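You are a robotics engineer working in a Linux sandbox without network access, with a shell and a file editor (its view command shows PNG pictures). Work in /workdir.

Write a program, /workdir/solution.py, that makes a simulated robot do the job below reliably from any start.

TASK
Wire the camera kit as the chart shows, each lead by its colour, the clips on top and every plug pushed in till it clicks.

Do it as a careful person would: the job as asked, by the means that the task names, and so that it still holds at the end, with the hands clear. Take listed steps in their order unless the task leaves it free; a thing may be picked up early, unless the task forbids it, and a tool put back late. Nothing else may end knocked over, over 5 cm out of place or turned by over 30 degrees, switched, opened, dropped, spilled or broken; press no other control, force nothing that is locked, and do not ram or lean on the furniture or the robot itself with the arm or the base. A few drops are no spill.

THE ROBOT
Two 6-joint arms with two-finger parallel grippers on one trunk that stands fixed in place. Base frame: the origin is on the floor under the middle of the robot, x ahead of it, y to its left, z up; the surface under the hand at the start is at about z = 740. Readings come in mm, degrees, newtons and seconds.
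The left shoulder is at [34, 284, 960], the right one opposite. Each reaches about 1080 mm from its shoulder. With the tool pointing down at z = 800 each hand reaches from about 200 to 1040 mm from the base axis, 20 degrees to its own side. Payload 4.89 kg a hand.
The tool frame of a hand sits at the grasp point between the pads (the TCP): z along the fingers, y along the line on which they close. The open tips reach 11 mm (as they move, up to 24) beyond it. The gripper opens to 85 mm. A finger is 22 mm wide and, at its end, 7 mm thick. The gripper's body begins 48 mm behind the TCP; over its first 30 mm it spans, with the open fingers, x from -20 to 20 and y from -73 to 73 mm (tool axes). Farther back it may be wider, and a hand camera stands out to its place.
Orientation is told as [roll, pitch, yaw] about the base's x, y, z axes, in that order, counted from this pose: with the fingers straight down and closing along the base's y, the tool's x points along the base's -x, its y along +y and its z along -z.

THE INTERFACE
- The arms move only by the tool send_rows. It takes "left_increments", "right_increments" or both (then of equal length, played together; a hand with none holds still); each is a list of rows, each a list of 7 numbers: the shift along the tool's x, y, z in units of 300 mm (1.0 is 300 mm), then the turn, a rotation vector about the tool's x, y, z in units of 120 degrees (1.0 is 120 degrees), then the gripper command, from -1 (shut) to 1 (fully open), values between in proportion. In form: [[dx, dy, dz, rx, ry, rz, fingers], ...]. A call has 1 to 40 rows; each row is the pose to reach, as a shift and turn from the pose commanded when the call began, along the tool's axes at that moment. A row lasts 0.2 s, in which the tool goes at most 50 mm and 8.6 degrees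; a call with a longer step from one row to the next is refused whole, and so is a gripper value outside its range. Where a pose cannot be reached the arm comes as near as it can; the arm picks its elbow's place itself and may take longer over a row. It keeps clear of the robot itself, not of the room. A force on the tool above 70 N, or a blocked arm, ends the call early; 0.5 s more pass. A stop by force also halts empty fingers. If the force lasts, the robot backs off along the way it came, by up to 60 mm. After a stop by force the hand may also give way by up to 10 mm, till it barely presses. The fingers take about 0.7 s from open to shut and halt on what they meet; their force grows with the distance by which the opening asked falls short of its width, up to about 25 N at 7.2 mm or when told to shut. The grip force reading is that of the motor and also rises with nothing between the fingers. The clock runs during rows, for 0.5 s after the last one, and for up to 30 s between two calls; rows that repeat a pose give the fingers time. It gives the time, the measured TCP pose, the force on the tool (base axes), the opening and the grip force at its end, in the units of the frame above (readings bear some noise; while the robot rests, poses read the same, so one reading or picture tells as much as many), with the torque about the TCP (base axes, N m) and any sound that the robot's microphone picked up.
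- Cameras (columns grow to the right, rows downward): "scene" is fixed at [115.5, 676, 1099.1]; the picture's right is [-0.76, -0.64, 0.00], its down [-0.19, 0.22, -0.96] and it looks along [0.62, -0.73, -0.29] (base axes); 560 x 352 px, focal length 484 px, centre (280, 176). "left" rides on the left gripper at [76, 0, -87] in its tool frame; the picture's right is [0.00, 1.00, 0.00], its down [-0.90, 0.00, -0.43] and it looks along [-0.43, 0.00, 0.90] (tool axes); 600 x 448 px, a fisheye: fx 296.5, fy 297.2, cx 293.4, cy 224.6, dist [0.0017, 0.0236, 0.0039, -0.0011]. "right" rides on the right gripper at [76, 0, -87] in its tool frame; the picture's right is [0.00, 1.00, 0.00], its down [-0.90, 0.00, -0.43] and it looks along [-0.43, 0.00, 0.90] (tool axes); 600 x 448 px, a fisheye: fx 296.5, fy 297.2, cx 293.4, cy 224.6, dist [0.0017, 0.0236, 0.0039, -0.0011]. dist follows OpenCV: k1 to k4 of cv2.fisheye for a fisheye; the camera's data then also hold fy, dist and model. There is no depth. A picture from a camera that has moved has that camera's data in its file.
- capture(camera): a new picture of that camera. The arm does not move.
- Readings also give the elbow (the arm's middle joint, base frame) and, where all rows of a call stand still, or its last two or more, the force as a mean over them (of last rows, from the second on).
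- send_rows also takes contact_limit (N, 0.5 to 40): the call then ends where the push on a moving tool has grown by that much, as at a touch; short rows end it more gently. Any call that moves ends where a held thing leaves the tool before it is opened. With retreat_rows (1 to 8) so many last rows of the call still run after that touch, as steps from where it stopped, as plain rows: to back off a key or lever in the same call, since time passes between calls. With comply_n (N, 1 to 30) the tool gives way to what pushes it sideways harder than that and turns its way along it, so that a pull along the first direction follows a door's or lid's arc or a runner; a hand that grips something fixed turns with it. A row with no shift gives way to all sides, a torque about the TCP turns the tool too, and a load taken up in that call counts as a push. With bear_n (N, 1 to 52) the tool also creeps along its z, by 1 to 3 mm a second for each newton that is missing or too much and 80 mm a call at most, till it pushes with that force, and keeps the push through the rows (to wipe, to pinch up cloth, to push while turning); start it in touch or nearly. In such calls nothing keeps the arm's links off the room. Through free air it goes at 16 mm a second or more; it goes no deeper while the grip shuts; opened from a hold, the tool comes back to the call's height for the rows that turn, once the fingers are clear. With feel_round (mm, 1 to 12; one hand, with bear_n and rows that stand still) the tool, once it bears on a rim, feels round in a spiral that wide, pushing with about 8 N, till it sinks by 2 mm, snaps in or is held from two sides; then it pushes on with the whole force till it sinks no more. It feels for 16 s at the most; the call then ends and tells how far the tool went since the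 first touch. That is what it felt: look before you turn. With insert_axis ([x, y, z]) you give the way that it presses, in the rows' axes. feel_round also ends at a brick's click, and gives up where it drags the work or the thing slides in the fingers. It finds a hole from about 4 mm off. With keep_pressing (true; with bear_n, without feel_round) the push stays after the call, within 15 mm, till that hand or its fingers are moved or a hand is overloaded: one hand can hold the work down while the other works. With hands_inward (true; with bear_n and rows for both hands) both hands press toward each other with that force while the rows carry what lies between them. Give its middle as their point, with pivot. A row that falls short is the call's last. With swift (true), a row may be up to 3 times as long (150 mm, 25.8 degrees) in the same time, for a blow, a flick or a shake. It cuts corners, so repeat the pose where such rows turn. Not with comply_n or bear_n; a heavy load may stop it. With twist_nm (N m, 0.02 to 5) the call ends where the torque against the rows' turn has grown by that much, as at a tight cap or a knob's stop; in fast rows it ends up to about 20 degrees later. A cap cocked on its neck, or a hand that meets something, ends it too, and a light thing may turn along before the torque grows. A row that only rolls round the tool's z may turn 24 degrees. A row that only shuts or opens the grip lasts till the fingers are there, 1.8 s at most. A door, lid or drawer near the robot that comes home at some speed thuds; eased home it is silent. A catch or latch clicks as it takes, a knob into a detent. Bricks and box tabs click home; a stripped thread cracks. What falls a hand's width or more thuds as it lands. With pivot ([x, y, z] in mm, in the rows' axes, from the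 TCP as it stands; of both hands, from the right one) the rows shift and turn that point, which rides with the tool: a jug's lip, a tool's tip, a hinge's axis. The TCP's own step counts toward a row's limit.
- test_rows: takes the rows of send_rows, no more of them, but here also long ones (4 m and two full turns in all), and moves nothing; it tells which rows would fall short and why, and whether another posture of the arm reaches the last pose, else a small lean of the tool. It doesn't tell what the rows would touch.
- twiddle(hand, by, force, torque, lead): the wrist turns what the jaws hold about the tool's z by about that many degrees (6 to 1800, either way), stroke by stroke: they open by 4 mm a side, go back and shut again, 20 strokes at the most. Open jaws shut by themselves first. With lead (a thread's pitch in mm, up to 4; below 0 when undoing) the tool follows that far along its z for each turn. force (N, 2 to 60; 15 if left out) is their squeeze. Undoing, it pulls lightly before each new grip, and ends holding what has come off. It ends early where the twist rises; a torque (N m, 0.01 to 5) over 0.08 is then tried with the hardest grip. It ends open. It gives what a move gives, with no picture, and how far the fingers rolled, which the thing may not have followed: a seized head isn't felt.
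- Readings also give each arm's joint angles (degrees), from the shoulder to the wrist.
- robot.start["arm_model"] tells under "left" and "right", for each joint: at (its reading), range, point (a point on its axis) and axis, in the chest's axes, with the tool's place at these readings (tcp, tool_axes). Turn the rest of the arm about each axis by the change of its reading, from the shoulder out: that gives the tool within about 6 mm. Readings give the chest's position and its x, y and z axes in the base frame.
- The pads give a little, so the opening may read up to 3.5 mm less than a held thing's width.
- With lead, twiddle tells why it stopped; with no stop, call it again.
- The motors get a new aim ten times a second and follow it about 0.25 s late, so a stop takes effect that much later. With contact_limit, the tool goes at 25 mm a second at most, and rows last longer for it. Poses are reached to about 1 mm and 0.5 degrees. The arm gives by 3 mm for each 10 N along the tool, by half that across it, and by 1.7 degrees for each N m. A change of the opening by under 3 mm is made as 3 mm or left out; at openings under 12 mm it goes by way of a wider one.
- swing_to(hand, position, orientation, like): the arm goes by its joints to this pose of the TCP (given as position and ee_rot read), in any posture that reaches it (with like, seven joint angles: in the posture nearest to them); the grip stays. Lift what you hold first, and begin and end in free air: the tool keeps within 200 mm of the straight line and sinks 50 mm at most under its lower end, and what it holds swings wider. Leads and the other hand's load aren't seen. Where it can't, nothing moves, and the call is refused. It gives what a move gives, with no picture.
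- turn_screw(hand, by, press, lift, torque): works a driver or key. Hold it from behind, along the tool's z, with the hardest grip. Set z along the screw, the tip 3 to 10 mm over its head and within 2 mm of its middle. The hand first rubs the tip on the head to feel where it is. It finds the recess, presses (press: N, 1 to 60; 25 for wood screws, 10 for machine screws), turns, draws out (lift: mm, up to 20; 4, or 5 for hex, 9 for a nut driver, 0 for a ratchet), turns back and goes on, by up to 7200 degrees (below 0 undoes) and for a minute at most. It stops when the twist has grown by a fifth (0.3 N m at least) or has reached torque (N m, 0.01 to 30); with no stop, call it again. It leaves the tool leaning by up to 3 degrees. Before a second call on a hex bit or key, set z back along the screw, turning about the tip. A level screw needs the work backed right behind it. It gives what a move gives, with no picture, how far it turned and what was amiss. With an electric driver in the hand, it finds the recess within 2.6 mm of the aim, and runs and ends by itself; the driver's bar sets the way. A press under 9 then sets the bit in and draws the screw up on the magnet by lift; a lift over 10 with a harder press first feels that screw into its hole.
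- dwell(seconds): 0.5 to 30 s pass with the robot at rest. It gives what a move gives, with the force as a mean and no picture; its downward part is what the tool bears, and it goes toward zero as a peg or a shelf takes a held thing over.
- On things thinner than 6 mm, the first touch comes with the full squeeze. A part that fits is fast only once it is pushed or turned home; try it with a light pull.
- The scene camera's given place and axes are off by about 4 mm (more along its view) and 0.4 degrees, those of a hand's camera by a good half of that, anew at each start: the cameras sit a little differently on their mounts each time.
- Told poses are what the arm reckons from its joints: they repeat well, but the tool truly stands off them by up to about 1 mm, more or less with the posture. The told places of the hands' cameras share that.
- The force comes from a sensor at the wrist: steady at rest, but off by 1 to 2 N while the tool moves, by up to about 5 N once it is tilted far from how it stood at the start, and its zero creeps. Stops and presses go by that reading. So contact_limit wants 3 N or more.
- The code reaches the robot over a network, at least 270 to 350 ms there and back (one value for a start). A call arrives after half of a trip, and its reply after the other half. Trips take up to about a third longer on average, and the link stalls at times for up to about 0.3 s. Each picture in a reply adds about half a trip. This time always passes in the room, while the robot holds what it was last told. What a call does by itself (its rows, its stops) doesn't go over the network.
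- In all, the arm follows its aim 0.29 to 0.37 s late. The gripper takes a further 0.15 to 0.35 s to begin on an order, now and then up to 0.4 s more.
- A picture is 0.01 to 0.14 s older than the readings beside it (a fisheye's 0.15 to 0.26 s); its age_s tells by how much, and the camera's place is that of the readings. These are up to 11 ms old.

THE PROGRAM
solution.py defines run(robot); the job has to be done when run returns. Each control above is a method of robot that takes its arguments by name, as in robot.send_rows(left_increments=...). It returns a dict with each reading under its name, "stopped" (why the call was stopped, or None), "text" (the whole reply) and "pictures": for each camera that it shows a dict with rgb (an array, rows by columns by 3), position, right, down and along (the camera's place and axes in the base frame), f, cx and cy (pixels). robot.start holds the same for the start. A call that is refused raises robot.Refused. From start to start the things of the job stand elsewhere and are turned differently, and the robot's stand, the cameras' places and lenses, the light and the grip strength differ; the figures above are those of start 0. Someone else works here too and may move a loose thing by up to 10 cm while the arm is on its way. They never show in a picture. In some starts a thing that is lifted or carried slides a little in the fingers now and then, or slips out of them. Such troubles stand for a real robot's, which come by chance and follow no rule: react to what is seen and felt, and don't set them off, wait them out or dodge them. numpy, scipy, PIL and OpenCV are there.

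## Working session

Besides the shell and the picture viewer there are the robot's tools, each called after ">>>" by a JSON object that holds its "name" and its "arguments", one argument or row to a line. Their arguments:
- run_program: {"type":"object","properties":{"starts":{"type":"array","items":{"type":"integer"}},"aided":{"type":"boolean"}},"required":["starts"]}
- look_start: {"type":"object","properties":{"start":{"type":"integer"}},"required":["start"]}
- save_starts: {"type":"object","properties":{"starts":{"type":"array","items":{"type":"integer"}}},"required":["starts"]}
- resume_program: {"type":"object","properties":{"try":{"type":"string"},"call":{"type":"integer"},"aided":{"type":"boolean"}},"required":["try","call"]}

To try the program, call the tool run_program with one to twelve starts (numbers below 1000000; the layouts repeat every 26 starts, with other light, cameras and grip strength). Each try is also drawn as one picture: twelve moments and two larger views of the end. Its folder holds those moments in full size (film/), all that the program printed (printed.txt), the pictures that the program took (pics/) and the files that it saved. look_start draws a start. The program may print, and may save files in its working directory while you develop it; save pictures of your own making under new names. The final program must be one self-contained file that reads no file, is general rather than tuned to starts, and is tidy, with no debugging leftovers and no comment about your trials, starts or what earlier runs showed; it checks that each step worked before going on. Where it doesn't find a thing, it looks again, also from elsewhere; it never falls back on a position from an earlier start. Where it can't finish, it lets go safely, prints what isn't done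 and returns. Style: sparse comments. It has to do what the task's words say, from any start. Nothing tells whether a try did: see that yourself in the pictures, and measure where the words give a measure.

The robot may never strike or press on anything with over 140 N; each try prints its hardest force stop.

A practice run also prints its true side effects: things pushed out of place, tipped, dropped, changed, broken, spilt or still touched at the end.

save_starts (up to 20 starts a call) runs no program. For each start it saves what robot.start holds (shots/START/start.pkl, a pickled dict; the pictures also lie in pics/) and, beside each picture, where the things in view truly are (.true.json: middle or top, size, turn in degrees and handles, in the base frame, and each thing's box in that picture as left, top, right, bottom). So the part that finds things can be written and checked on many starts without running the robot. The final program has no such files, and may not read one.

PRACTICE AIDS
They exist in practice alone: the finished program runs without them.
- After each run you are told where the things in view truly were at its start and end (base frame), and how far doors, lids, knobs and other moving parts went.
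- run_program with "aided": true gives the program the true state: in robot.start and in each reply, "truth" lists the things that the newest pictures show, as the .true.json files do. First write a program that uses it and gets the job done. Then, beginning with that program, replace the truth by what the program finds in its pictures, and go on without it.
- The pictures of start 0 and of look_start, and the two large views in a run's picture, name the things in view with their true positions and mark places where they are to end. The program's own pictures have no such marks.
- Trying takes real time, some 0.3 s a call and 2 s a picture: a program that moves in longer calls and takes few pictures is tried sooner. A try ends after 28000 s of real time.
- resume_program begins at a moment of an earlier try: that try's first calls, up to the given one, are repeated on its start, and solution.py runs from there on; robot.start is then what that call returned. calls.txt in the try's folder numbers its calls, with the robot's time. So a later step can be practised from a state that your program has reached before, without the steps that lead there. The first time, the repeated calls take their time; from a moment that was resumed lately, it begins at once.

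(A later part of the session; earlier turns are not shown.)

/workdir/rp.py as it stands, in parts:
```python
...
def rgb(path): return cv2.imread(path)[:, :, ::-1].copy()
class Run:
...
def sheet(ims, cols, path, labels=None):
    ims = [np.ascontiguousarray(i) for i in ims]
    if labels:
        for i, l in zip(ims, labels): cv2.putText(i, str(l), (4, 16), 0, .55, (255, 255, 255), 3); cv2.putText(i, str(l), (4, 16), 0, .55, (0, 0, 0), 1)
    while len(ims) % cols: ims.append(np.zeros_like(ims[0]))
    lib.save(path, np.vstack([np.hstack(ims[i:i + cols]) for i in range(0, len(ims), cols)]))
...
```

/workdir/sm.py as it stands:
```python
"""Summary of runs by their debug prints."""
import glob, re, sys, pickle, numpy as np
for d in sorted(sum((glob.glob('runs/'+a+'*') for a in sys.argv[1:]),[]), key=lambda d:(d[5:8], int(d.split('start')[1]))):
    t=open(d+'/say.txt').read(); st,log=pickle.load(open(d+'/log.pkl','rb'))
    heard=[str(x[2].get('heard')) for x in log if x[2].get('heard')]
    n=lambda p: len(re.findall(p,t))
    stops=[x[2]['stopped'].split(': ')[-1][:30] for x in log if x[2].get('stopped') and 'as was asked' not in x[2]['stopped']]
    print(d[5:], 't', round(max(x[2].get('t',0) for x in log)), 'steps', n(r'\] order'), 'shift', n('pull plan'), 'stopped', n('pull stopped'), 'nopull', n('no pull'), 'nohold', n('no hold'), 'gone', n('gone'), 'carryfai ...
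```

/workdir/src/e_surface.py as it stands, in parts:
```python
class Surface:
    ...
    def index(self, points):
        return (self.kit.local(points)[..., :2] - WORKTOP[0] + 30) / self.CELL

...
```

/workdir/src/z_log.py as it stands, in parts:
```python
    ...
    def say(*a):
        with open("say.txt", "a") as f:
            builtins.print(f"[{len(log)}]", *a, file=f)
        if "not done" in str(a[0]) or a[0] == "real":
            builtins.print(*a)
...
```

>>> {"name": "run_program", "arguments": {
  "starts": [45,46,47,48,49,50,51,52,55,57,58,59],
  "aided": true
}}

```text
start 45: the program ran to its end; ended at 447 s after 196 calls; force stops 0; side effects: none; picture: runs/021_start45/film.png
truly, at the start (base frame, mm): red lead middle [659.0, 253.0, 743.0]; red plug middle [794.0, 303.0, 746.0], turned -96.0 degrees; red plug middle [780.0, 175.0, 746.0], turned -96.0 degrees; yellow lead middle [631.0, 390.0, 743.0]; yellow plug middle [732.0, 492.0, 746.0], turned -71.0 degrees; yellow plug middle [773.0, 371.0, 746.0], turned -71.0 degrees; green lead middle [618.0, 54.0, 743.0]; green plug middle [743.0, 117.0, 746.0], turned -88.0 degrees; green plug middle [750.0, -11.0, 746.0], turned -91.0 degrees; blue lead middle [612.0, 29.0, 744.0]; blue plug middle [754.0, 28.0, 746.0], turned -114.0 degrees; blue plug middle [698.0, -87.0, 746.0], turned -117.0 degrees; black lead middle [552.0, -239.0, 743.0]; black plug middle [650.0, -137.0, 746.0], turned -70.0 degrees; black plug middle [693.0, -257.0, 746.0], turned -70.0 degrees
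truly, at the end (base frame, mm): red lead middle [710.0, 289.0, 752.0]; red plug middle [819.0, 440.0, 766.0], turned -90.0 degrees; red plug middle [818.0, 145.0, 766.0], turned -91.0 degrees; yellow lead middle [706.0, 255.0, 754.0]; yellow plug middle [819.0, 335.0, 766.0], turned -90.0 degrees; yellow plug middle [818.0, 116.0, 766.0], turned -90.0 degrees; green lead middle [694.0, 134.0, 751.0]; green plug middle [818.0, 230.0, 766.0], turned -90.0 degrees; green plug middle [818.0, 58.0, 766.0], turned -90.0 degrees; blue lead middle [696.0, -17.0, 751.0]; blue plug middle [819.0, 27.0, 766.0], turned -90.0 degrees; blue plug middle [819.0, -105.0, 766.0], turned -90.0 degrees; black lead middle [707.0, -150.0, 752.0]; black plug middle [817.0, -8.0, 766.0], turned -90.0 degrees; black plug middle [817.0, -292.0, 766.0], turned -90.0 degrees
real 902 in calls 855 pictures 38 116

start 46: the program ran to its end; ended at 467 s after 195 calls; force stops 0; side effects: none; picture: runs/021_start46/film.png
truly, at the start (base frame, mm): red lead middle [643.0, 142.0, 743.0]; red plug middle [784.0, 168.0, 746.0], turned -106.0 degrees; red plug middle [748.0, 45.0, 746.0], turned -106.0 degrees; yellow lead middle [687.0, 447.0, 743.0]; yellow plug middle [829.0, 433.0, 746.0], turned -122.0 degrees; yellow plug middle [762.0, 325.0, 746.0], turned -122.0 degrees; green lead middle [645.0, 45.0, 744.0]; green plug middle [779.0, 97.0, 746.0], turned -95.0 degrees; green plug middle [767.0, -30.0, 746.0], turned -95.0 degrees; blue lead middle [637.0, -198.0, 743.0]; blue plug middle [720.0, -81.0, 746.0], turned -62.0 degrees; blue plug middle [781.0, -194.0, 746.0], turned -62.0 degrees; black lead middle [670.0, -419.0, 743.0]; black plug middle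 [749.0, -302.0, 746.0], turned -61.0 degrees; black plug middle [811.0, -414.0, 746.0], turned -61.0 degrees
truly, at the end (base frame, mm): red lead middle [761.0, 233.0, 754.0]; red plug middle [868.0, 390.0, 766.0], turned -90.0 degrees; red plug middle [869.0, 95.0, 766.0], turned -90.0 degrees; yellow lead middle [752.0, 199.0, 752.0]; yellow plug middle [869.0, 285.0, 766.0], turned -90.0 degrees; yellow plug middle [868.0, 66.0, 766.0], turned -90.0 degrees; green lead middle [744.0, 103.0, 750.0]; green plug middle [868.0, 180.0, 766.0], turned -90.0 degrees; green plug middle [869.0, 8.0, 766.0], turned -90.0 degrees; blue lead middle [742.0, -85.0, 751.0]; blue plug middle [869.0, -23.0, 766.0], turned -90.0 degrees; blue plug middle [869.0, -155.0, 766.0], turned -90.0 degrees; black lead middle [757.0, -198.0, 752.0]; black plug middle [867.0, -58.0, 766.0], turned -90.0 degrees; black plug middle [867.0, -342.0, 766.0], turned -90.0 degrees
real 1022 in calls 967 pictures 38 123

start 47: the program ran to its end; ended at 434 s after 187 calls; force stops 0; side effects: none; picture: runs/021_start47/film.png
truly, at the start (base frame, mm): red lead middle [715.0, 165.0, 744.0]; red plug middle [842.0, 238.0, 746.0], turned -87.0 degrees; red plug middle [842.0, 112.0, 747.0], turned -83.0 degrees; yellow lead middle [590.0, 135.0, 743.0]; yellow plug middle [689.0, 245.0, 746.0], turned -64.0 degrees; yellow plug middle [727.0, 129.0, 747.0], turned -67.0 degrees; green lead middle [705.0, 29.0, 744.0]; green plug middle [843.0, 43.0, 746.0], turned -114.0 degrees; green plug middle [804.0, -81.0, 746.0], turned -112.0 degrees; blue lead middle [609.0, -240.0, 743.0]; blue plug middle [733.0, -168.0, 746.0], turned -86.0 degrees; blue plug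 middle [742.0, -296.0, 746.0], turned -86.0 degrees; black lead middle [688.0, -460.0, 743.0]; black plug middle [825.0, -424.0, 746.0], turned -102.0 degrees; black plug middle [798.0, -549.0, 746.0], turned -102.0 degrees
truly, at the end (base frame, mm): red lead middle [759.0, 142.0, 751.0]; red plug middle [868.0, 290.0, 766.0], turned -90.0 degrees; red plug middle [868.0, -5.0, 766.0], turned -90.0 degrees; yellow lead middle [747.0, 72.0, 753.0]; yellow plug middle [868.0, 185.0, 766.0], turned -90.0 degrees; yellow plug middle [868.0, -34.0, 766.0], turned -90.0 degrees; green lead middle [744.0, 5.0, 752.0]; green plug middle [868.0, 80.0, 766.0], turned -90.0 degrees; green plug middle [868.0, -92.0, 766.0], turned -90.0 degrees; blue lead middle [742.0, -185.0, 751.0]; blue plug middle [868.0, -123.0, 766.0], turned -90.0 degrees; blue plug middle [869.0, -255.0, 766.0], turned -90.0 degrees; black lead middle [757.0, -298.0, 752.0]; black plug middle [867.0, -158.0, 766.0], turned -90.0 degrees; black plug middle [867.0, -442.0, 766.0], turned -90.0 degrees
real 882 in calls 824 pictures 39 118

start 48: the program ran to its end; ended at 452 s after 183 calls; force stops 0; side effects: none; picture: runs/021_start48/film.png
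truly, at the start (base frame, mm): red lead middle [495.0, 240.0, 743.0]; red plug middle [635.0, 285.0, 746.0], turned -96.0 degrees; red plug middle [606.0, 151.0, 746.0], turned -103.0 degrees; yellow lead middle [577.0, 301.0, 744.0]; yellow plug middle [679.0, 405.0, 746.0], turned -73.0 degrees; yellow plug middle [716.0, 282.0, 746.0], turned -68.0 degrees; green lead middle [570.0, 81.0, 743.0]; green plug middle [713.0, 81.0, 746.0], turned -116.0 degrees; green plug middle [657.0, -34.0, 746.0], turned -116.0 degrees; blue lead middle [465.0, 104.0, 744.0]; blue plug middle [602.0, 92.0, 747.0], turned -123.0 degrees; blue plug middle [547.0, -17.0, 746.0], turned -121.0 degrees; black lead middle [502.0, -205.0, 743.0]; black plug middle [586.0, -91.0, 746.0], turned -63.0 degrees; black plug middle [644.0, -205.0, 746.0], turned -63.0 degrees
truly, at the end (base frame, mm): red lead middle [661.0, 332.0, 752.0]; red plug middle [769.0, 490.0, 766.0], turned -90.0 degrees; red plug middle [768.0, 195.0, 766.0], turned -90.0 degrees; yellow lead middle [652.0, 298.0, 751.0]; yellow plug middle [769.0, 385.0, 766.0], turned -90.0 degrees; yellow plug middle [768.0, 166.0, 766.0], turned -91.0 degrees; green lead middle [643.0, 191.0, 752.0]; green plug middle [769.0, 280.0, 766.0], turned -90.0 degrees; green plug middle [769.0, 108.0, 766.0], turned -90.0 degrees; blue lead middle [641.0, 7.0, 752.0]; blue plug middle [768.0, 77.0, 766.0], turned -90.0 degrees; blue plug middle [769.0, -55.0, 766.0], turned -90.0 degrees; black lead middle [657.0, -101.0, 751.0]; black plug middle [767.0, 42.0, 766.0], turned -90.0 degrees; black plug middle [767.0, -242.0, 766.0], turned -90.0 degrees
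real 994 in calls 937 pictures 37 115

start 49: the program ran to its end; ended at 688 s after 295 calls; force stops 0; side effects: none; picture: runs/021_start49/film.png
truly, at the start (base frame, mm): red lead middle [653.0, 58.0, 744.0]; red plug middle [763.0, 148.0, 746.0], turned -78.0 degrees; red plug middle [793.0, 23.0, 746.0], turned -77.0 degrees; yellow lead middle [776.0, 495.0, 743.0]; yellow plug middle [919.0, 480.0, 746.0], turned -123.0 degrees; yellow plug middle [850.0, 372.0, 746.0], turned -123.0 degrees; green lead middle [674.0, 40.0, 743.0]; green plug middle [826.0, 75.0, 746.0], turned -101.0 degrees; green plug middle [772.0, -48.0, 746.0], turned -95.0 degrees; blue lead middle [550.0, -60.0, 745.0]; blue plug middle [674.0, 14.0, 748.0], turned -84.0 degrees; blue plug middle [681.0, -119.0, 746.0], turned -88.0 degrees; black lead middle [575.0, -260.0, 743.0]; black plug middle [683.0, -169.0, 746.0], turned -77.0 degrees; black plug middle [713.0, -293.0, 746.0], turned -77.0 degrees
truly, at the end (base frame, mm): red lead middle [786.0, 209.0, 756.0]; red plug middle [868.0, 390.0, 766.0], turned -89.0 degrees; red plug middle [868.0, 95.0, 766.0], turned -89.0 degrees; yellow lead middle [774.0, 124.0, 758.0]; yellow plug middle [866.0, 283.0, 766.0], turned -82.0 degrees; yellow plug middle [868.0, 66.0, 766.0], turned -91.0 degrees; green lead middle [786.0, 94.0, 755.0]; green plug middle [868.0, 180.0, 766.0], turned -90.0 degrees; green plug middle [868.0, 8.0, 765.0], turned -91.0 degrees; blue lead middle [747.0, -64.0, 753.0]; blue plug middle [868.0, -23.0, 766.0], turned -90.0 degrees; blue plug middle [868.0, -155.0, 766.0], turned -91.0 degrees; black lead middle [757.0, -200.0, 750.0]; black plug middle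 [867.0, -58.0, 766.0], turned -89.0 degrees; black plug middle [867.0, -342.0, 766.0], turned -90.0 degrees
real 1518 in calls 1448 pictures 55 161

start 50: the program ran to its end; ended at 424 s after 186 calls; force stops 0; side effects: none; picture: runs/021_start50/film.png
truly, at the start (base frame, mm): red lead middle [636.0, 14.0, 743.0]; red plug middle [779.0, 41.0, 746.0], turned -104.0 degrees; red plug middle [737.0, -91.0, 746.0], turned -110.0 degrees; yellow lead middle [657.0, 149.0, 743.0]; yellow plug middle [771.0, 235.0, 746.0], turned -79.0 degrees; yellow plug middle [796.0, 110.0, 746.0], turned -79.0 degrees; green lead middle [621.0, -128.0, 744.0]; green plug middle [709.0, -6.0, 747.0], turned -61.0 degrees; green plug middle [766.0, -141.0, 746.0], turned -68.0 degrees; blue lead middle [583.0, -197.0, 744.0]; blue plug middle [723.0, -187.0, 747.0], turned -116.0 degrees; blue plug middle [677.0, -310.0, 746.0], turned -111.0 degrees; black lead middle [551.0, -449.0, 743.0]; black plug middle [664.0, -363.0, 746.0], turned -79.0 degrees; black plug middle [687.0, -489.0, 746.0], turned -79.0 degrees
truly, at the end (base frame, mm): red lead middle [712.0, 132.0, 752.0]; red plug middle [819.0, 290.0, 766.0], turned -90.0 degrees; red plug middle [819.0, -5.0, 766.0], turned -90.0 degrees; yellow lead middle [700.0, 92.0, 752.0]; yellow plug middle [819.0, 185.0, 766.0], turned -90.0 degrees; yellow plug middle [819.0, -34.0, 766.0], turned -90.0 degrees; green lead middle [693.0, -3.0, 751.0]; green plug middle [819.0, 80.0, 766.0], turned -90.0 degrees; green plug middle [819.0, -92.0, 766.0], turned -90.0 degrees; blue lead middle [692.0, -185.0, 750.0]; blue plug middle [819.0, -123.0, 766.0], turned -90.0 degrees; blue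 plug middle [819.0, -255.0, 766.0], turned -90.0 degrees; black lead middle [707.0, -300.0, 752.0]; black plug middle [817.0, -158.0, 765.0], turned -90.0 degrees; black plug middle [817.0, -442.0, 766.0], turned -90.0 degrees
real 967 in calls 910 pictures 38 120

start 51: the program ran to its end; ended at 525 s after 216 calls; force stops 0; side effects: none; picture: runs/021_start51/film.png
truly, at the start (base frame, mm): red lead middle [615.0, 193.0, 743.0]; red plug middle [745.0, 253.0, 746.0], turned -92.0 degrees; red plug middle [741.0, 125.0, 746.0], turned -92.0 degrees; yellow lead middle [537.0, 331.0, 743.0]; yellow plug middle [684.0, 336.0, 746.0], turned -115.0 degrees; yellow plug middle [621.0, 215.0, 747.0], turned -116.0 degrees; green lead middle [703.0, -60.0, 743.0]; green plug middle [802.0, 36.0, 746.0], turned -78.0 degrees; green plug middle [829.0, -89.0, 746.0], turned -78.0 degrees; blue lead middle [528.0, -61.0, 743.0]; blue plug middle [651.0, 13.0, 746.0], turned -85.0 degrees; blue plug middle [661.0, -114.0, 746.0], turned -85.0 degrees; black lead middle [562.0, -291.0, 743.0]; black plug middle [702.0, -271.0, 746.0], turned -109.0 degrees; black plug middle [661.0, -392.0, 746.0], turned -109.0 degrees
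truly, at the end (base frame, mm): red lead middle [709.0, 241.0, 753.0]; red plug middle [818.0, 390.0, 766.0], turned -90.0 degrees; red plug middle [818.0, 95.0, 766.0], turned -90.0 degrees; yellow lead middle [697.0, 179.0, 752.0]; yellow plug middle [819.0, 285.0, 766.0], turned -90.0 degrees; yellow plug middle [818.0, 66.0, 766.0], turned -90.0 degrees; green lead middle [706.0, 77.0, 753.0]; green plug middle [819.0, 180.0, 766.0], turned -90.0 degrees; green plug middle [819.0, 8.0, 766.0], turned -90.0 degrees; blue lead middle [692.0, -91.0, 750.0]; blue plug middle [819.0, -23.0, 766.0], turned -90.0 degrees; blue plug middle [819.0, -155.0, 766.0], turned -90.0 degrees; black lead middle [707.0, -200.0, 752.0]; black plug middle [817.0, -58.0, 766.0], turned -90.0 degrees; black plug middle [817.0, -342.0, 766.0], turned -90.0 degrees
real 1019 in calls 957 pictures 41 133

start 52: the program ran to its end; ended at 449 s after 185 calls; force stops 0; side effects: none; picture: runs/021_start52/film.png
truly, at the start (base frame, mm): red lead middle [562.0, 169.0, 743.0]; red plug middle [701.0, 219.0, 747.0], turned -95.0 degrees; red plug middle [674.0, 71.0, 746.0], turned -104.0 degrees; yellow lead middle [586.0, 266.0, 744.0]; yellow plug middle [670.0, 380.0, 746.0], turned -63.0 degrees; yellow plug middle [731.0, 268.0, 746.0], turned -63.0 degrees; green lead middle [664.0, -15.0, 743.0]; green plug middle [775.0, 74.0, 746.0], turned -78.0 degrees; green plug middle [803.0, -51.0, 746.0], turned -78.0 degrees; blue lead middle [523.0, -109.0, 743.0]; blue plug middle [641.0, -40.0, 747.0], turned -89.0 degrees; blue plug middle [660.0, -162.0, 746.0], turned -86.0 degrees; black lead middle [651.0, -342.0, 743.0]; black plug middle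 [791.0, -365.0, 746.0], turned -126.0 degrees; black plug middle [716.0, -468.0, 746.0], turned -126.0 degrees
truly, at the end (base frame, mm): red lead middle [709.0, 192.0, 751.0]; red plug middle [819.0, 340.0, 766.0], turned -90.0 degrees; red plug middle [818.0, 45.0, 766.0], turned -91.0 degrees; yellow lead middle [697.0, 123.0, 753.0]; yellow plug middle [819.0, 235.0, 766.0], turned -90.0 degrees; yellow plug middle [818.0, 16.0, 766.0], turned -90.0 degrees; green lead middle [693.0, 46.0, 751.0]; green plug middle [818.0, 130.0, 766.0], turned -90.0 degrees; green plug middle [818.0, -42.0, 766.0], turned -90.0 degrees; blue lead middle [692.0, -135.0, 751.0]; blue plug middle [818.0, -73.0, 766.0], turned -90.0 degrees; blue plug middle [819.0, -205.0, 766.0], turned -90.0 degrees; black lead middle [707.0, -248.0, 752.0]; black plug middle [817.0, -108.0, 766.0], turned -90.0 degrees; black plug middle [817.0, -392.0, 766.0], turned -90.0 degrees
real 901 in calls 850 pictures 37 115

start 55: the program ran to its end; ended at 891 s after 414 calls; force stops 0; side effects: none; picture: runs/021_start55/film.png
truly, at the start (base frame, mm): red lead middle [572.0, 109.0, 744.0]; red plug middle [705.0, 190.0, 746.0], turned -81.0 degrees; red plug middle [694.0, 49.0, 746.0], turned -84.0 degrees; yellow lead middle [528.0, 427.0, 743.0]; yellow plug middle [662.0, 476.0, 746.0], turned -97.0 degrees; yellow plug middle [648.0, 349.0, 746.0], turned -97.0 degrees; green lead middle [621.0, 6.0, 744.0]; green plug middle [710.0, 116.0, 746.0], turned -69.0 degrees; green plug middle [765.0, 2.0, 746.0], turned -66.0 degrees; blue lead middle [622.0, -119.0, 743.0]; blue plug middle [740.0, -37.0, 747.0], turned -83.0 degrees; blue plug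 middle [758.0, -168.0, 746.0], turned -83.0 degrees; black lead middle [553.0, -111.0, 745.0]; black plug middle [694.0, -92.0, 747.0], turned -104.0 degrees; black plug middle [653.0, -210.0, 746.0], turned -109.0 degrees
truly, at the end (base frame, mm): red lead middle [709.0, 292.0, 750.0]; red plug middle [818.0, 440.0, 766.0], turned -90.0 degrees; red plug middle [818.0, 145.0, 766.0], turned -91.0 degrees; yellow lead middle [697.0, 224.0, 752.0]; yellow plug middle [819.0, 335.0, 766.0], turned -90.0 degrees; yellow plug middle [819.0, 116.0, 766.0], turned -90.0 degrees; green lead middle [697.0, 122.0, 751.0]; green plug middle [819.0, 230.0, 766.0], turned -90.0 degrees; green plug middle [818.0, 58.0, 765.0], turned -90.0 degrees; blue lead middle [693.0, -30.0, 750.0]; blue plug middle [819.0, 27.0, 766.0], turned -90.0 degrees; blue plug middle [818.0, -105.0, 766.0], turned -90.0 degrees; black lead middle [707.0, -150.0, 753.0]; black plug middle [817.0, -8.0, 766.0], turned -89.0 degrees; black plug middle [817.0, -292.0, 766.0], turned -90.0 degrees
real 1614 in calls 1488 pictures 80 187

start 57: the program ran to its end; ended at 498 s after 218 calls; force stops 0; side effects: none; picture: runs/021_start57/film.png
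truly, at the start (base frame, mm): red lead middle [609.0, 45.0, 744.0]; red plug middle [748.0, 83.0, 746.0], turned -100.0 degrees; red plug middle [723.0, -40.0, 746.0], turned -101.0 degrees; yellow lead middle [673.0, 314.0, 743.0]; yellow plug middle [816.0, 308.0, 746.0], turned -119.0 degrees; yellow plug middle [755.0, 196.0, 746.0], turned -119.0 degrees; green lead middle [680.0, 16.0, 743.0]; green plug middle [830.0, 61.0, 746.0], turned -97.0 degrees; green plug middle [782.0, -63.0, 746.0], turned -91.0 degrees; blue lead middle [635.0, -303.0, 743.0]; blue plug middle [737.0, -202.0, 746.0], turned -72.0 degrees; blue plug middle [776.0, -324.0, 746.0], turned -72.0 degrees; black lead middle [692.0, -474.0, 743.0]; black plug middle [789.0, -371.0, 746.0], turned -70.0 degrees; black plug middle [832.0, -491.0, 746.0], turned -70.0 degrees
truly, at the end (base frame, mm): red lead middle [761.0, 132.0, 754.0]; red plug middle [869.0, 290.0, 766.0], turned -90.0 degrees; red plug middle [868.0, -5.0, 766.0], turned -90.0 degrees; yellow lead middle [752.0, 98.0, 753.0]; yellow plug middle [869.0, 185.0, 766.0], turned -90.0 degrees; yellow plug middle [869.0, -34.0, 766.0], turned -90.0 degrees; green lead middle [743.0, 0.0, 751.0]; green plug middle [869.0, 80.0, 766.0], turned -90.0 degrees; green plug middle [869.0, -92.0, 766.0], turned -90.0 degrees; blue lead middle [742.0, -185.0, 751.0]; blue plug middle [869.0, -123.0, 766.0], turned -90.0 degrees; blue plug middle [869.0, -255.0, 766.0], turned -90.0 degrees; black lead middle [757.0, -300.0, 753.0]; black plug middle [867.0, -158.0, 766.0], turned -90.0 degrees; black plug middle [867.0, -442.0, 766.0], turned -90.0 degrees
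real 991 in calls 941 pictures 40 125

start 58: the program ran to its end; ended at 504 s after 213 calls; force stops 0; side effects: none; picture: runs/021_start58/film.png
truly, at the start (base frame, mm): red lead middle [604.0, 158.0, 744.0]; red plug middle [721.0, 236.0, 746.0], turned -80.0 degrees; red plug middle [743.0, 111.0, 746.0], turned -86.0 degrees; yellow lead middle [570.0, 520.0, 743.0]; yellow plug middle [714.0, 517.0, 746.0], turned -118.0 degrees; yellow plug middle [654.0, 404.0, 746.0], turned -118.0 degrees; green lead middle [582.0, 58.0, 744.0]; green plug middle [727.0, 68.0, 747.0], turned -115.0 degrees; green plug middle [672.0, -52.0, 746.0], turned -109.0 degrees; blue lead middle [531.0, -72.0, 744.0]; blue plug middle [635.0, 41.0, 747.0], turned -67.0 degrees; blue plug middle [669.0, -103.0, 746.0], turned -75.0 degrees; black lead middle [566.0, -243.0, 743.0]; black plug middle [674.0, -151.0, 746.0], turned -76.0 degrees; black plug middle [704.0, -276.0, 746.0], turned -76.0 degrees
truly, at the end (base frame, mm): red lead middle [659.0, 339.0, 753.0]; red plug middle [769.0, 490.0, 766.0], turned -90.0 degrees; red plug middle [768.0, 195.0, 766.0], turned -91.0 degrees; yellow lead middle [654.0, 305.0, 750.0]; yellow plug middle [769.0, 385.0, 766.0], turned -90.0 degrees; yellow plug middle [767.0, 167.0, 765.0], turned -92.0 degrees; green lead middle [644.0, 184.0, 751.0]; green plug middle [768.0, 280.0, 766.0], turned -90.0 degrees; green plug middle [768.0, 108.0, 766.0], turned -91.0 degrees; blue lead middle [641.0, 14.0, 751.0]; blue plug middle [768.0, 77.0, 766.0], turned -90.0 degrees; blue plug middle [768.0, -55.0, 766.0], turned -90.0 degrees; black lead middle [657.0, -100.0, 752.0]; black plug middle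 [767.0, 42.0, 766.0], turned -90.0 degrees; black plug middle [767.0, -242.0, 766.0], turned -90.0 degrees
real 1011 in calls 948 pictures 43 124

start 59: the program ran to its end; ended at 808 s after 375 calls; force stops 0; side effects: none; picture: runs/021_start59/film.png
truly, at the start (base frame, mm): red lead middle [703.0, 214.0, 743.0]; red plug middle [842.0, 247.0, 746.0], turned -103.0 degrees; red plug middle [813.0, 122.0, 746.0], turned -103.0 degrees; yellow lead middle [662.0, 532.0, 743.0]; yellow plug middle [799.0, 575.0, 746.0], turned -99.0 degrees; yellow plug middle [779.0, 449.0, 746.0], turned -99.0 degrees; green lead middle [718.0, 116.0, 744.0]; green plug middle [840.0, 191.0, 746.0], turned -85.0 degrees; green plug middle [851.0, 64.0, 746.0], turned -85.0 degrees; blue lead middle [608.0, -52.0, 743.0]; blue plug middle [733.0, 18.0, 746.0], turned -87.0 degrees; blue plug middle [740.0, -110.0, 746.0], turned -87.0 degrees; black lead middle [595.0, -99.0, 744.0]; black plug middle [733.0, -65.0, 746.0], turned -101.0 degrees; black plug middle [707.0, -170.0, 746.0], turned -96.0 degrees
truly, at the end (base frame, mm): red lead middle [759.0, 344.0, 753.0]; red plug middle [869.0, 490.0, 766.0], turned -90.0 degrees; red plug middle [868.0, 195.0, 766.0], turned -90.0 degrees; yellow lead middle [747.0, 279.0, 751.0]; yellow plug middle [868.0, 385.0, 766.0], turned -90.0 degrees; yellow plug middle [868.0, 166.0, 766.0], turned -89.0 degrees; green lead middle [743.0, 200.0, 751.0]; green plug middle [869.0, 280.0, 766.0], turned -90.0 degrees; green plug middle [868.0, 108.0, 766.0], turned -90.0 degrees; blue lead middle [742.0, 9.0, 751.0]; blue plug middle [869.0, 77.0, 766.0], turned -90.0 degrees; blue plug middle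 [868.0, -55.0, 766.0], turned -90.0 degrees; black lead middle [757.0, -98.0, 752.0]; black plug middle [867.0, 42.0, 766.0], turned -91.0 degrees; black plug middle [867.0, -242.0, 766.0], turned -91.0 degrees
real 1644 in calls 1569 pictures 57 161
```

```bash
cd /workdir; python3 sm.py 021; cat > sy.sh <<'EOF'
#!/bin/bash
# short view of a run's prints: only the steps that did not go in at once
python3 - "$@" <<'PY'
import sys,re
t=open('/workdir/runs/'+sys.argv[1]+'/say.txt').read()
lo=int(sys.argv[2]) if len(sys.argv)>2 else 0; hi=int(sys.argv[3]) if len(sys.argv)>3 else 9999
for b in re.split(r'(?m)^(?=\[\d+\] order)',t):
    L=[l for l in b.splitlines() if not re.match(r'\[\d+\] (order|    )',l)]
    if not L: continue
    n=int(L[0][1:L[0].index(']')])
    if not lo<=n<=hi: continue
    easy=len(L)==6 and 'snap' in L[-1]
    print('\n'.join(l[:170] for l in (L[1:2] if easy else L))+(' OK' if easy else ''))
PY
EOF
chmod +x sy.sh; ./sy.sh 021_start49
```

```text
021_start45 t 447 steps 10 shift 0 stopped 0 nopull 0 nohold 0 gone 0 carryfail 0 looks 10 first 10 retry 1 tilt 3 press 0 heard {'snap': 10}  
021_start46 t 467 steps 11 shift 1 stopped 0 nopull 0 nohold 0 gone 0 carryfail 0 looks 10 first 10 retry 0 tilt 0 press 0 heard {'snap': 10}  
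021_start47 t 434 steps 10 shift 0 stopped 0 nopull 0 nohold 0 gone 0 carryfail 0 looks 11 first 10 retry 0 tilt 0 press 0 heard {'snap': 10}  
021_start48 t 451 steps 10 shift 0 stopped 0 nopull 0 nohold 0 gone 0 carryfail 0 looks 11 first 10 retry 0 tilt 0 press 0 heard {'snap': 10}  
021_start49 t 688 steps 17 shift 6 stopped 1 nopull 0 nohold 1 gone 0 carryfail 1 looks 11 first 10 retry 0 tilt 1 press 1 heard {'snap': 10}  
021_start50 t 424 steps 10 shift 0 stopped 0 nopull 0 nohold 0 gone 0 carryfail 0 looks 10 first 10 retry 0 tilt 0 press 0 heard {'snap': 10}  
021_start51 t 524 steps 12 shift 2 stopped 0 nopull 0 nohold 0 gone 0 carryfail 0 looks 10 first 10 retry 0 tilt 0 press 0 heard {'snap': 10}  
021_start52 t 449 steps 10 shift 0 stopped 0 nopull 0 nohold 0 gone 0 carryfail 0 looks 10 first 10 retry 0 tilt 0 press 0 heard {'snap': 10}  
021_start55 t 891 steps 23 shift 9 stopped 8 nopull 0 nohold 0 gone 2 carryfail 1 looks 12 first 11 retry 0 tilt 1 press 4 heard {'snap': 11, 'pop': 1} {'the held thing left the tool; '} 
021_start57 t 498 steps 11 shift 0 stopped 0 nopull 0 nohold 0 gone 0 carryfail 0 looks 11 first 11 retry 6 tilt 0 press 0 heard {'snap': 10}  
021_start58 t 504 steps 12 shift 1 stopped 0 nopull 0 nohold 0 gone 0 carryfail 1 looks 11 first 10 retry 0 tilt 0 press 0 heard {'snap': 10} {'the held thing left the tool; '} 
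021_start59 t 808 steps 17 shift 3 stopped 0 nopull 0 nohold 1 gone 0 carryfail 0 looks 14 first 14 retry 24 tilt 2 press 0 heard {'snap': 10}  
[11]   close TILL [-59.9 -18.4] -13 0.89 [0. 0.] ('left', 0, False, -5.0) OK
[28]   close port 4 [-112.4 -144.4] -15 0.9 [0. 0.] ('left', 0, False, -5.0) OK
[49]   close port 2 [-35.8 281.7] -35 0.83 [0. 0.] ('left', 0, False, -5.0) OK
[64] yellow 0 [([-31.0, 293.0], 48, 0.85)]
[66]   close YARD [-31.1 292.1] 47 0.81 [0. 1.] None
[66]   pull plan yellow [-41. 282.] 47 [-34.  16.] back 14 turn -47 raised False clutter 0 cost 1.18 242
[70]   take 0.3 14.0
[80]   close YARD [-67.4 300.7] 49 0.84 [0. 0.] ('left', 0, False, -5.0) OK
[98]   close SUPPLY [-170.3 -388. ] 13 0.89 [0. 0.] ('right', 0, False, -5.0) OK
[114]   close DC IN [-194.3 -256.4] 47 0.88 [0. 0.] ('right', 0, False, -5.0) OK
[131]   close port 1 [-75.  -62.1] 5 0.89 [0. 0.] ('left', 0, False, -5.0) OK
[148]   close DOOR [-122.9   53.3] 10 0.88 [ 0. 62.] ('left', 0, True, -5.0) OK
[165]   close RECORDER [-201.8 -211.9] -22 0.87 [0. 0.] ('right', 0, False, -5.0) OK
[180] blue 0 [([-141.0, 46.0], 56, 0.85)]
[182]   close UPLINK [-139.9   45.7] 56 0.85 [ 0. 49.] ('right', 0, True, -5.0)
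[185]   take 7.0 14.0
[186]   snag 80 [ 0.3  2.9 -1.5] [-78. -36. 128.]
[187]   snag 0 [-0.4  3.2 -1.6] [ -51. -103.   48.]
[188]   carry failed [-0.7 -0.5  0.3] 14.0 None
[194] blue 1 [([-115.0, -56.0], 18, 0.86)]
[196]   close UPLINK [-113.6  -55. ] 18 0.86 [ 14. 135.] None
[196]   pull plan blue [-114.  -55.] 18 [ 24. -60.] back 0 turn -18 raised True clutter 0 cost 1.05 105
[199]   take 4.9 14.0
[207] blue 2 [([-97.0, -65.0], 23, 0.84)]
[209]   close UPLINK [-95.6 -64.5] 24 0.86 [40.  1.] None
[209]   pull plan blue [-96. -64.] 24 [ 36. -54.] back 0 turn -24 raised False clutter 0 cost 0.53 79
[213]   take 0.2 14.0
[223] blue 3 [([-73.0, -47.0], 32, 0.77)]
[225]   close UPLINK [-71.8 -44.4] 33 0.81 [ 71. 309.] None
[225]   pull plan blue [-84. -52.] 33 [-32. -50.] back 14 turn -16 raised True clutter 12 cost 2.16 88
[227]   no hold 16.0 20.0
[232] blue 4 [([-72.0, -44.0], 33, 0.81)]
[234]   close UPLINK [-72.2 -43.9] 31 0.81 [ 66. 300.] None
[234]   pull plan blue [-103.  -59.] 14 [-33. -51.] back 35 turn -16 raised False clutter 0 cost 2.26 102
[236]   cable [-103.  -59.] 14 0.99 0
[240]   take 0.3 3.2
[241]   pull stopped [ 0.2 -1.1  0.8]
[248] blue 5 [([-92.0, -46.0], 30, 0.82)]
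[250]   close UPLINK [-90.6 -45.2] 32 0.84 [ 43. 145.] None
[250]   pull plan blue [-97. -49.] 32 [-13. -44.] back 7 turn -32 raised True clutter 0 cost 1.39 101
[254]   take 11.2 14.0
[262] blue 6 [([-91.0, -55.0], 23, 0.84)]
[264]   close UPLINK [-89.2 -54.2] 25 0.86 [39. 16.] ('right', 3, False, -5.0)
[268]   take -0.1 14.0
[270]   nose moved [-0.8  0.3  0.4] dip 2.0 match 0.75 socket [-1.7 -1.   0. ] 0.89 blue True 14.0
[272]   nose moved [-0.7  0.5  0.5] dip 2.1 match 0.76 socket [-1.8 -0.9  0. ] 0.87 blue True 14.0
[274]   in 0 1.1 5.4 [-10.7  -1.    1. ] []
[275]   home 0 [10.2  1.  -0.9] [-1.7 -1.3 -1.3] []
[277]   home -3.5 [14.6  1.  -0.3] [-22.1   0.3  -0.7] ['snap']
[291] press port 4 14.0 [-25.5 -86.3  26. ] True []
[295] real 1518 in calls 1448 pictures 55 161
```

View /workdir/runs/021_start49/film.png

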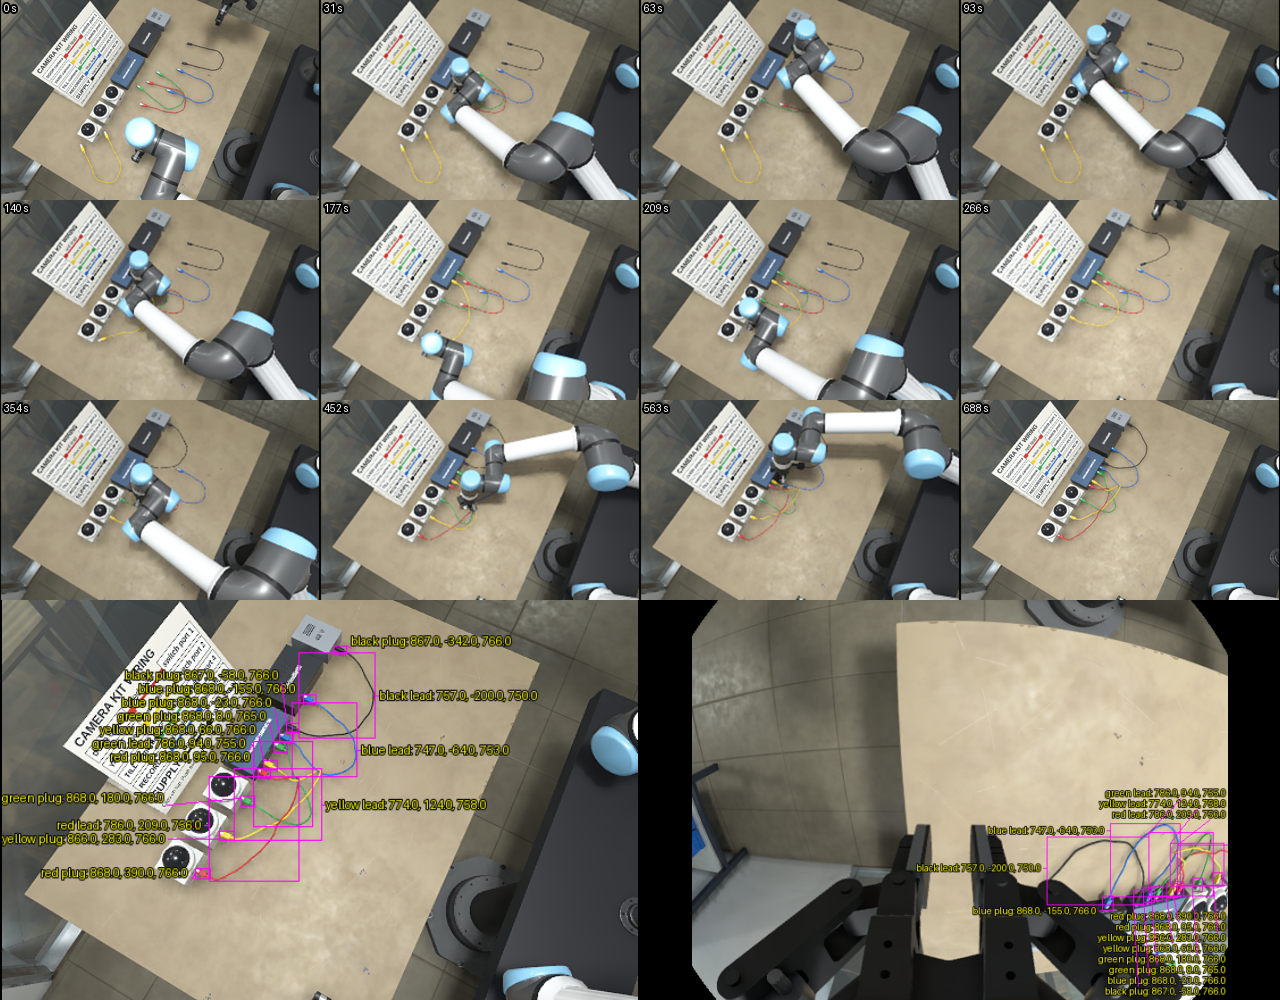

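```bash
cd /workdir && grep "order" runs/021_start49/say.txt | cut -c1-220 | head -12; python3 - <<'EOF'
from rp import *
r=Run('021_start49'); print(r.calls)
ims=[];lab=[]
for c in [r.calls[i] for i in (2,)]+[96,112,129,146,163,180,194,r.calls[-2]]:
    c=min(r.calls,key=lambda x:abs(x-c)); ims.append(rgb(r.files[c])[::-1,::-1]); lab.append(c)
sheet(ims,3,'v/s.png',lab)
EOF
```

```text
[6] order ('green', 'yellow', 'black', 'red', 'blue') {('red', 'blue'): 0.6, ('red', 'green'): 0.5, ('blue', 'red'): 0.5, ('blue', 'green'): 0.5}
[24] order ('green', 'yellow', 'black', 'red', 'blue') {('red', 'blue'): 0.6, ('blue', 'red'): 0.5}
[41] order ('yellow', 'red', 'black', 'blue') {('red', 'blue'): 0.6, ('blue', 'red'): 0.5}
[62] order ('yellow', 'black', 'red', 'blue') {('red', 'blue'): 0.6, ('green', 'red'): 1.7, ('blue', 'red'): 0.5}
[76] order ('yellow', 'black', 'red', 'blue') {('red', 'blue'): 0.6, ('green', 'red'): 1.1, ('blue', 'red'): 0.5}
[93] order ('black', 'red', 'blue') {('red', 'blue'): 0.6, ('green', 'red'): 1.1, ('blue', 'red'): 0.5}
[110] order ('black', 'red', 'blue') {('red', 'blue'): 0.6, ('yellow', 'red'): 0.5, ('green', 'red'): 1.1, ('blue', 'red'): 0.5}
[126] order ('red', 'blue') {('red', 'blue'): 0.6, ('yellow', 'red'): 0.5, ('green', 'red'): 1.1, ('blue', 'red'): 0.5}
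[144] order ('red', 'blue') {('green', 'blue'): 0.6}
[160] order ('blue',) {}
[178] order ('blue',) {('red', 'blue'): 0.6, ('yellow', 'blue'): 0.6}
[192] order ('blue',) {('green', 'blue'): 0.6}
[2, 3, 5, 6, 9, 11, 17, 26, 28, 34, 43, 45, 47, 49, 55, 64, 66, 78, 80, 86, 96, 98, 104, 112, 114, 120, 128, 131, 137, 146, 148, 153, 162, 165, 171, 180, 182, 194, 196, 207, 209, 221, 223, 225, 232, 234, 236, 248, 250, 262, 264, 270, 272, 283, 286]
```

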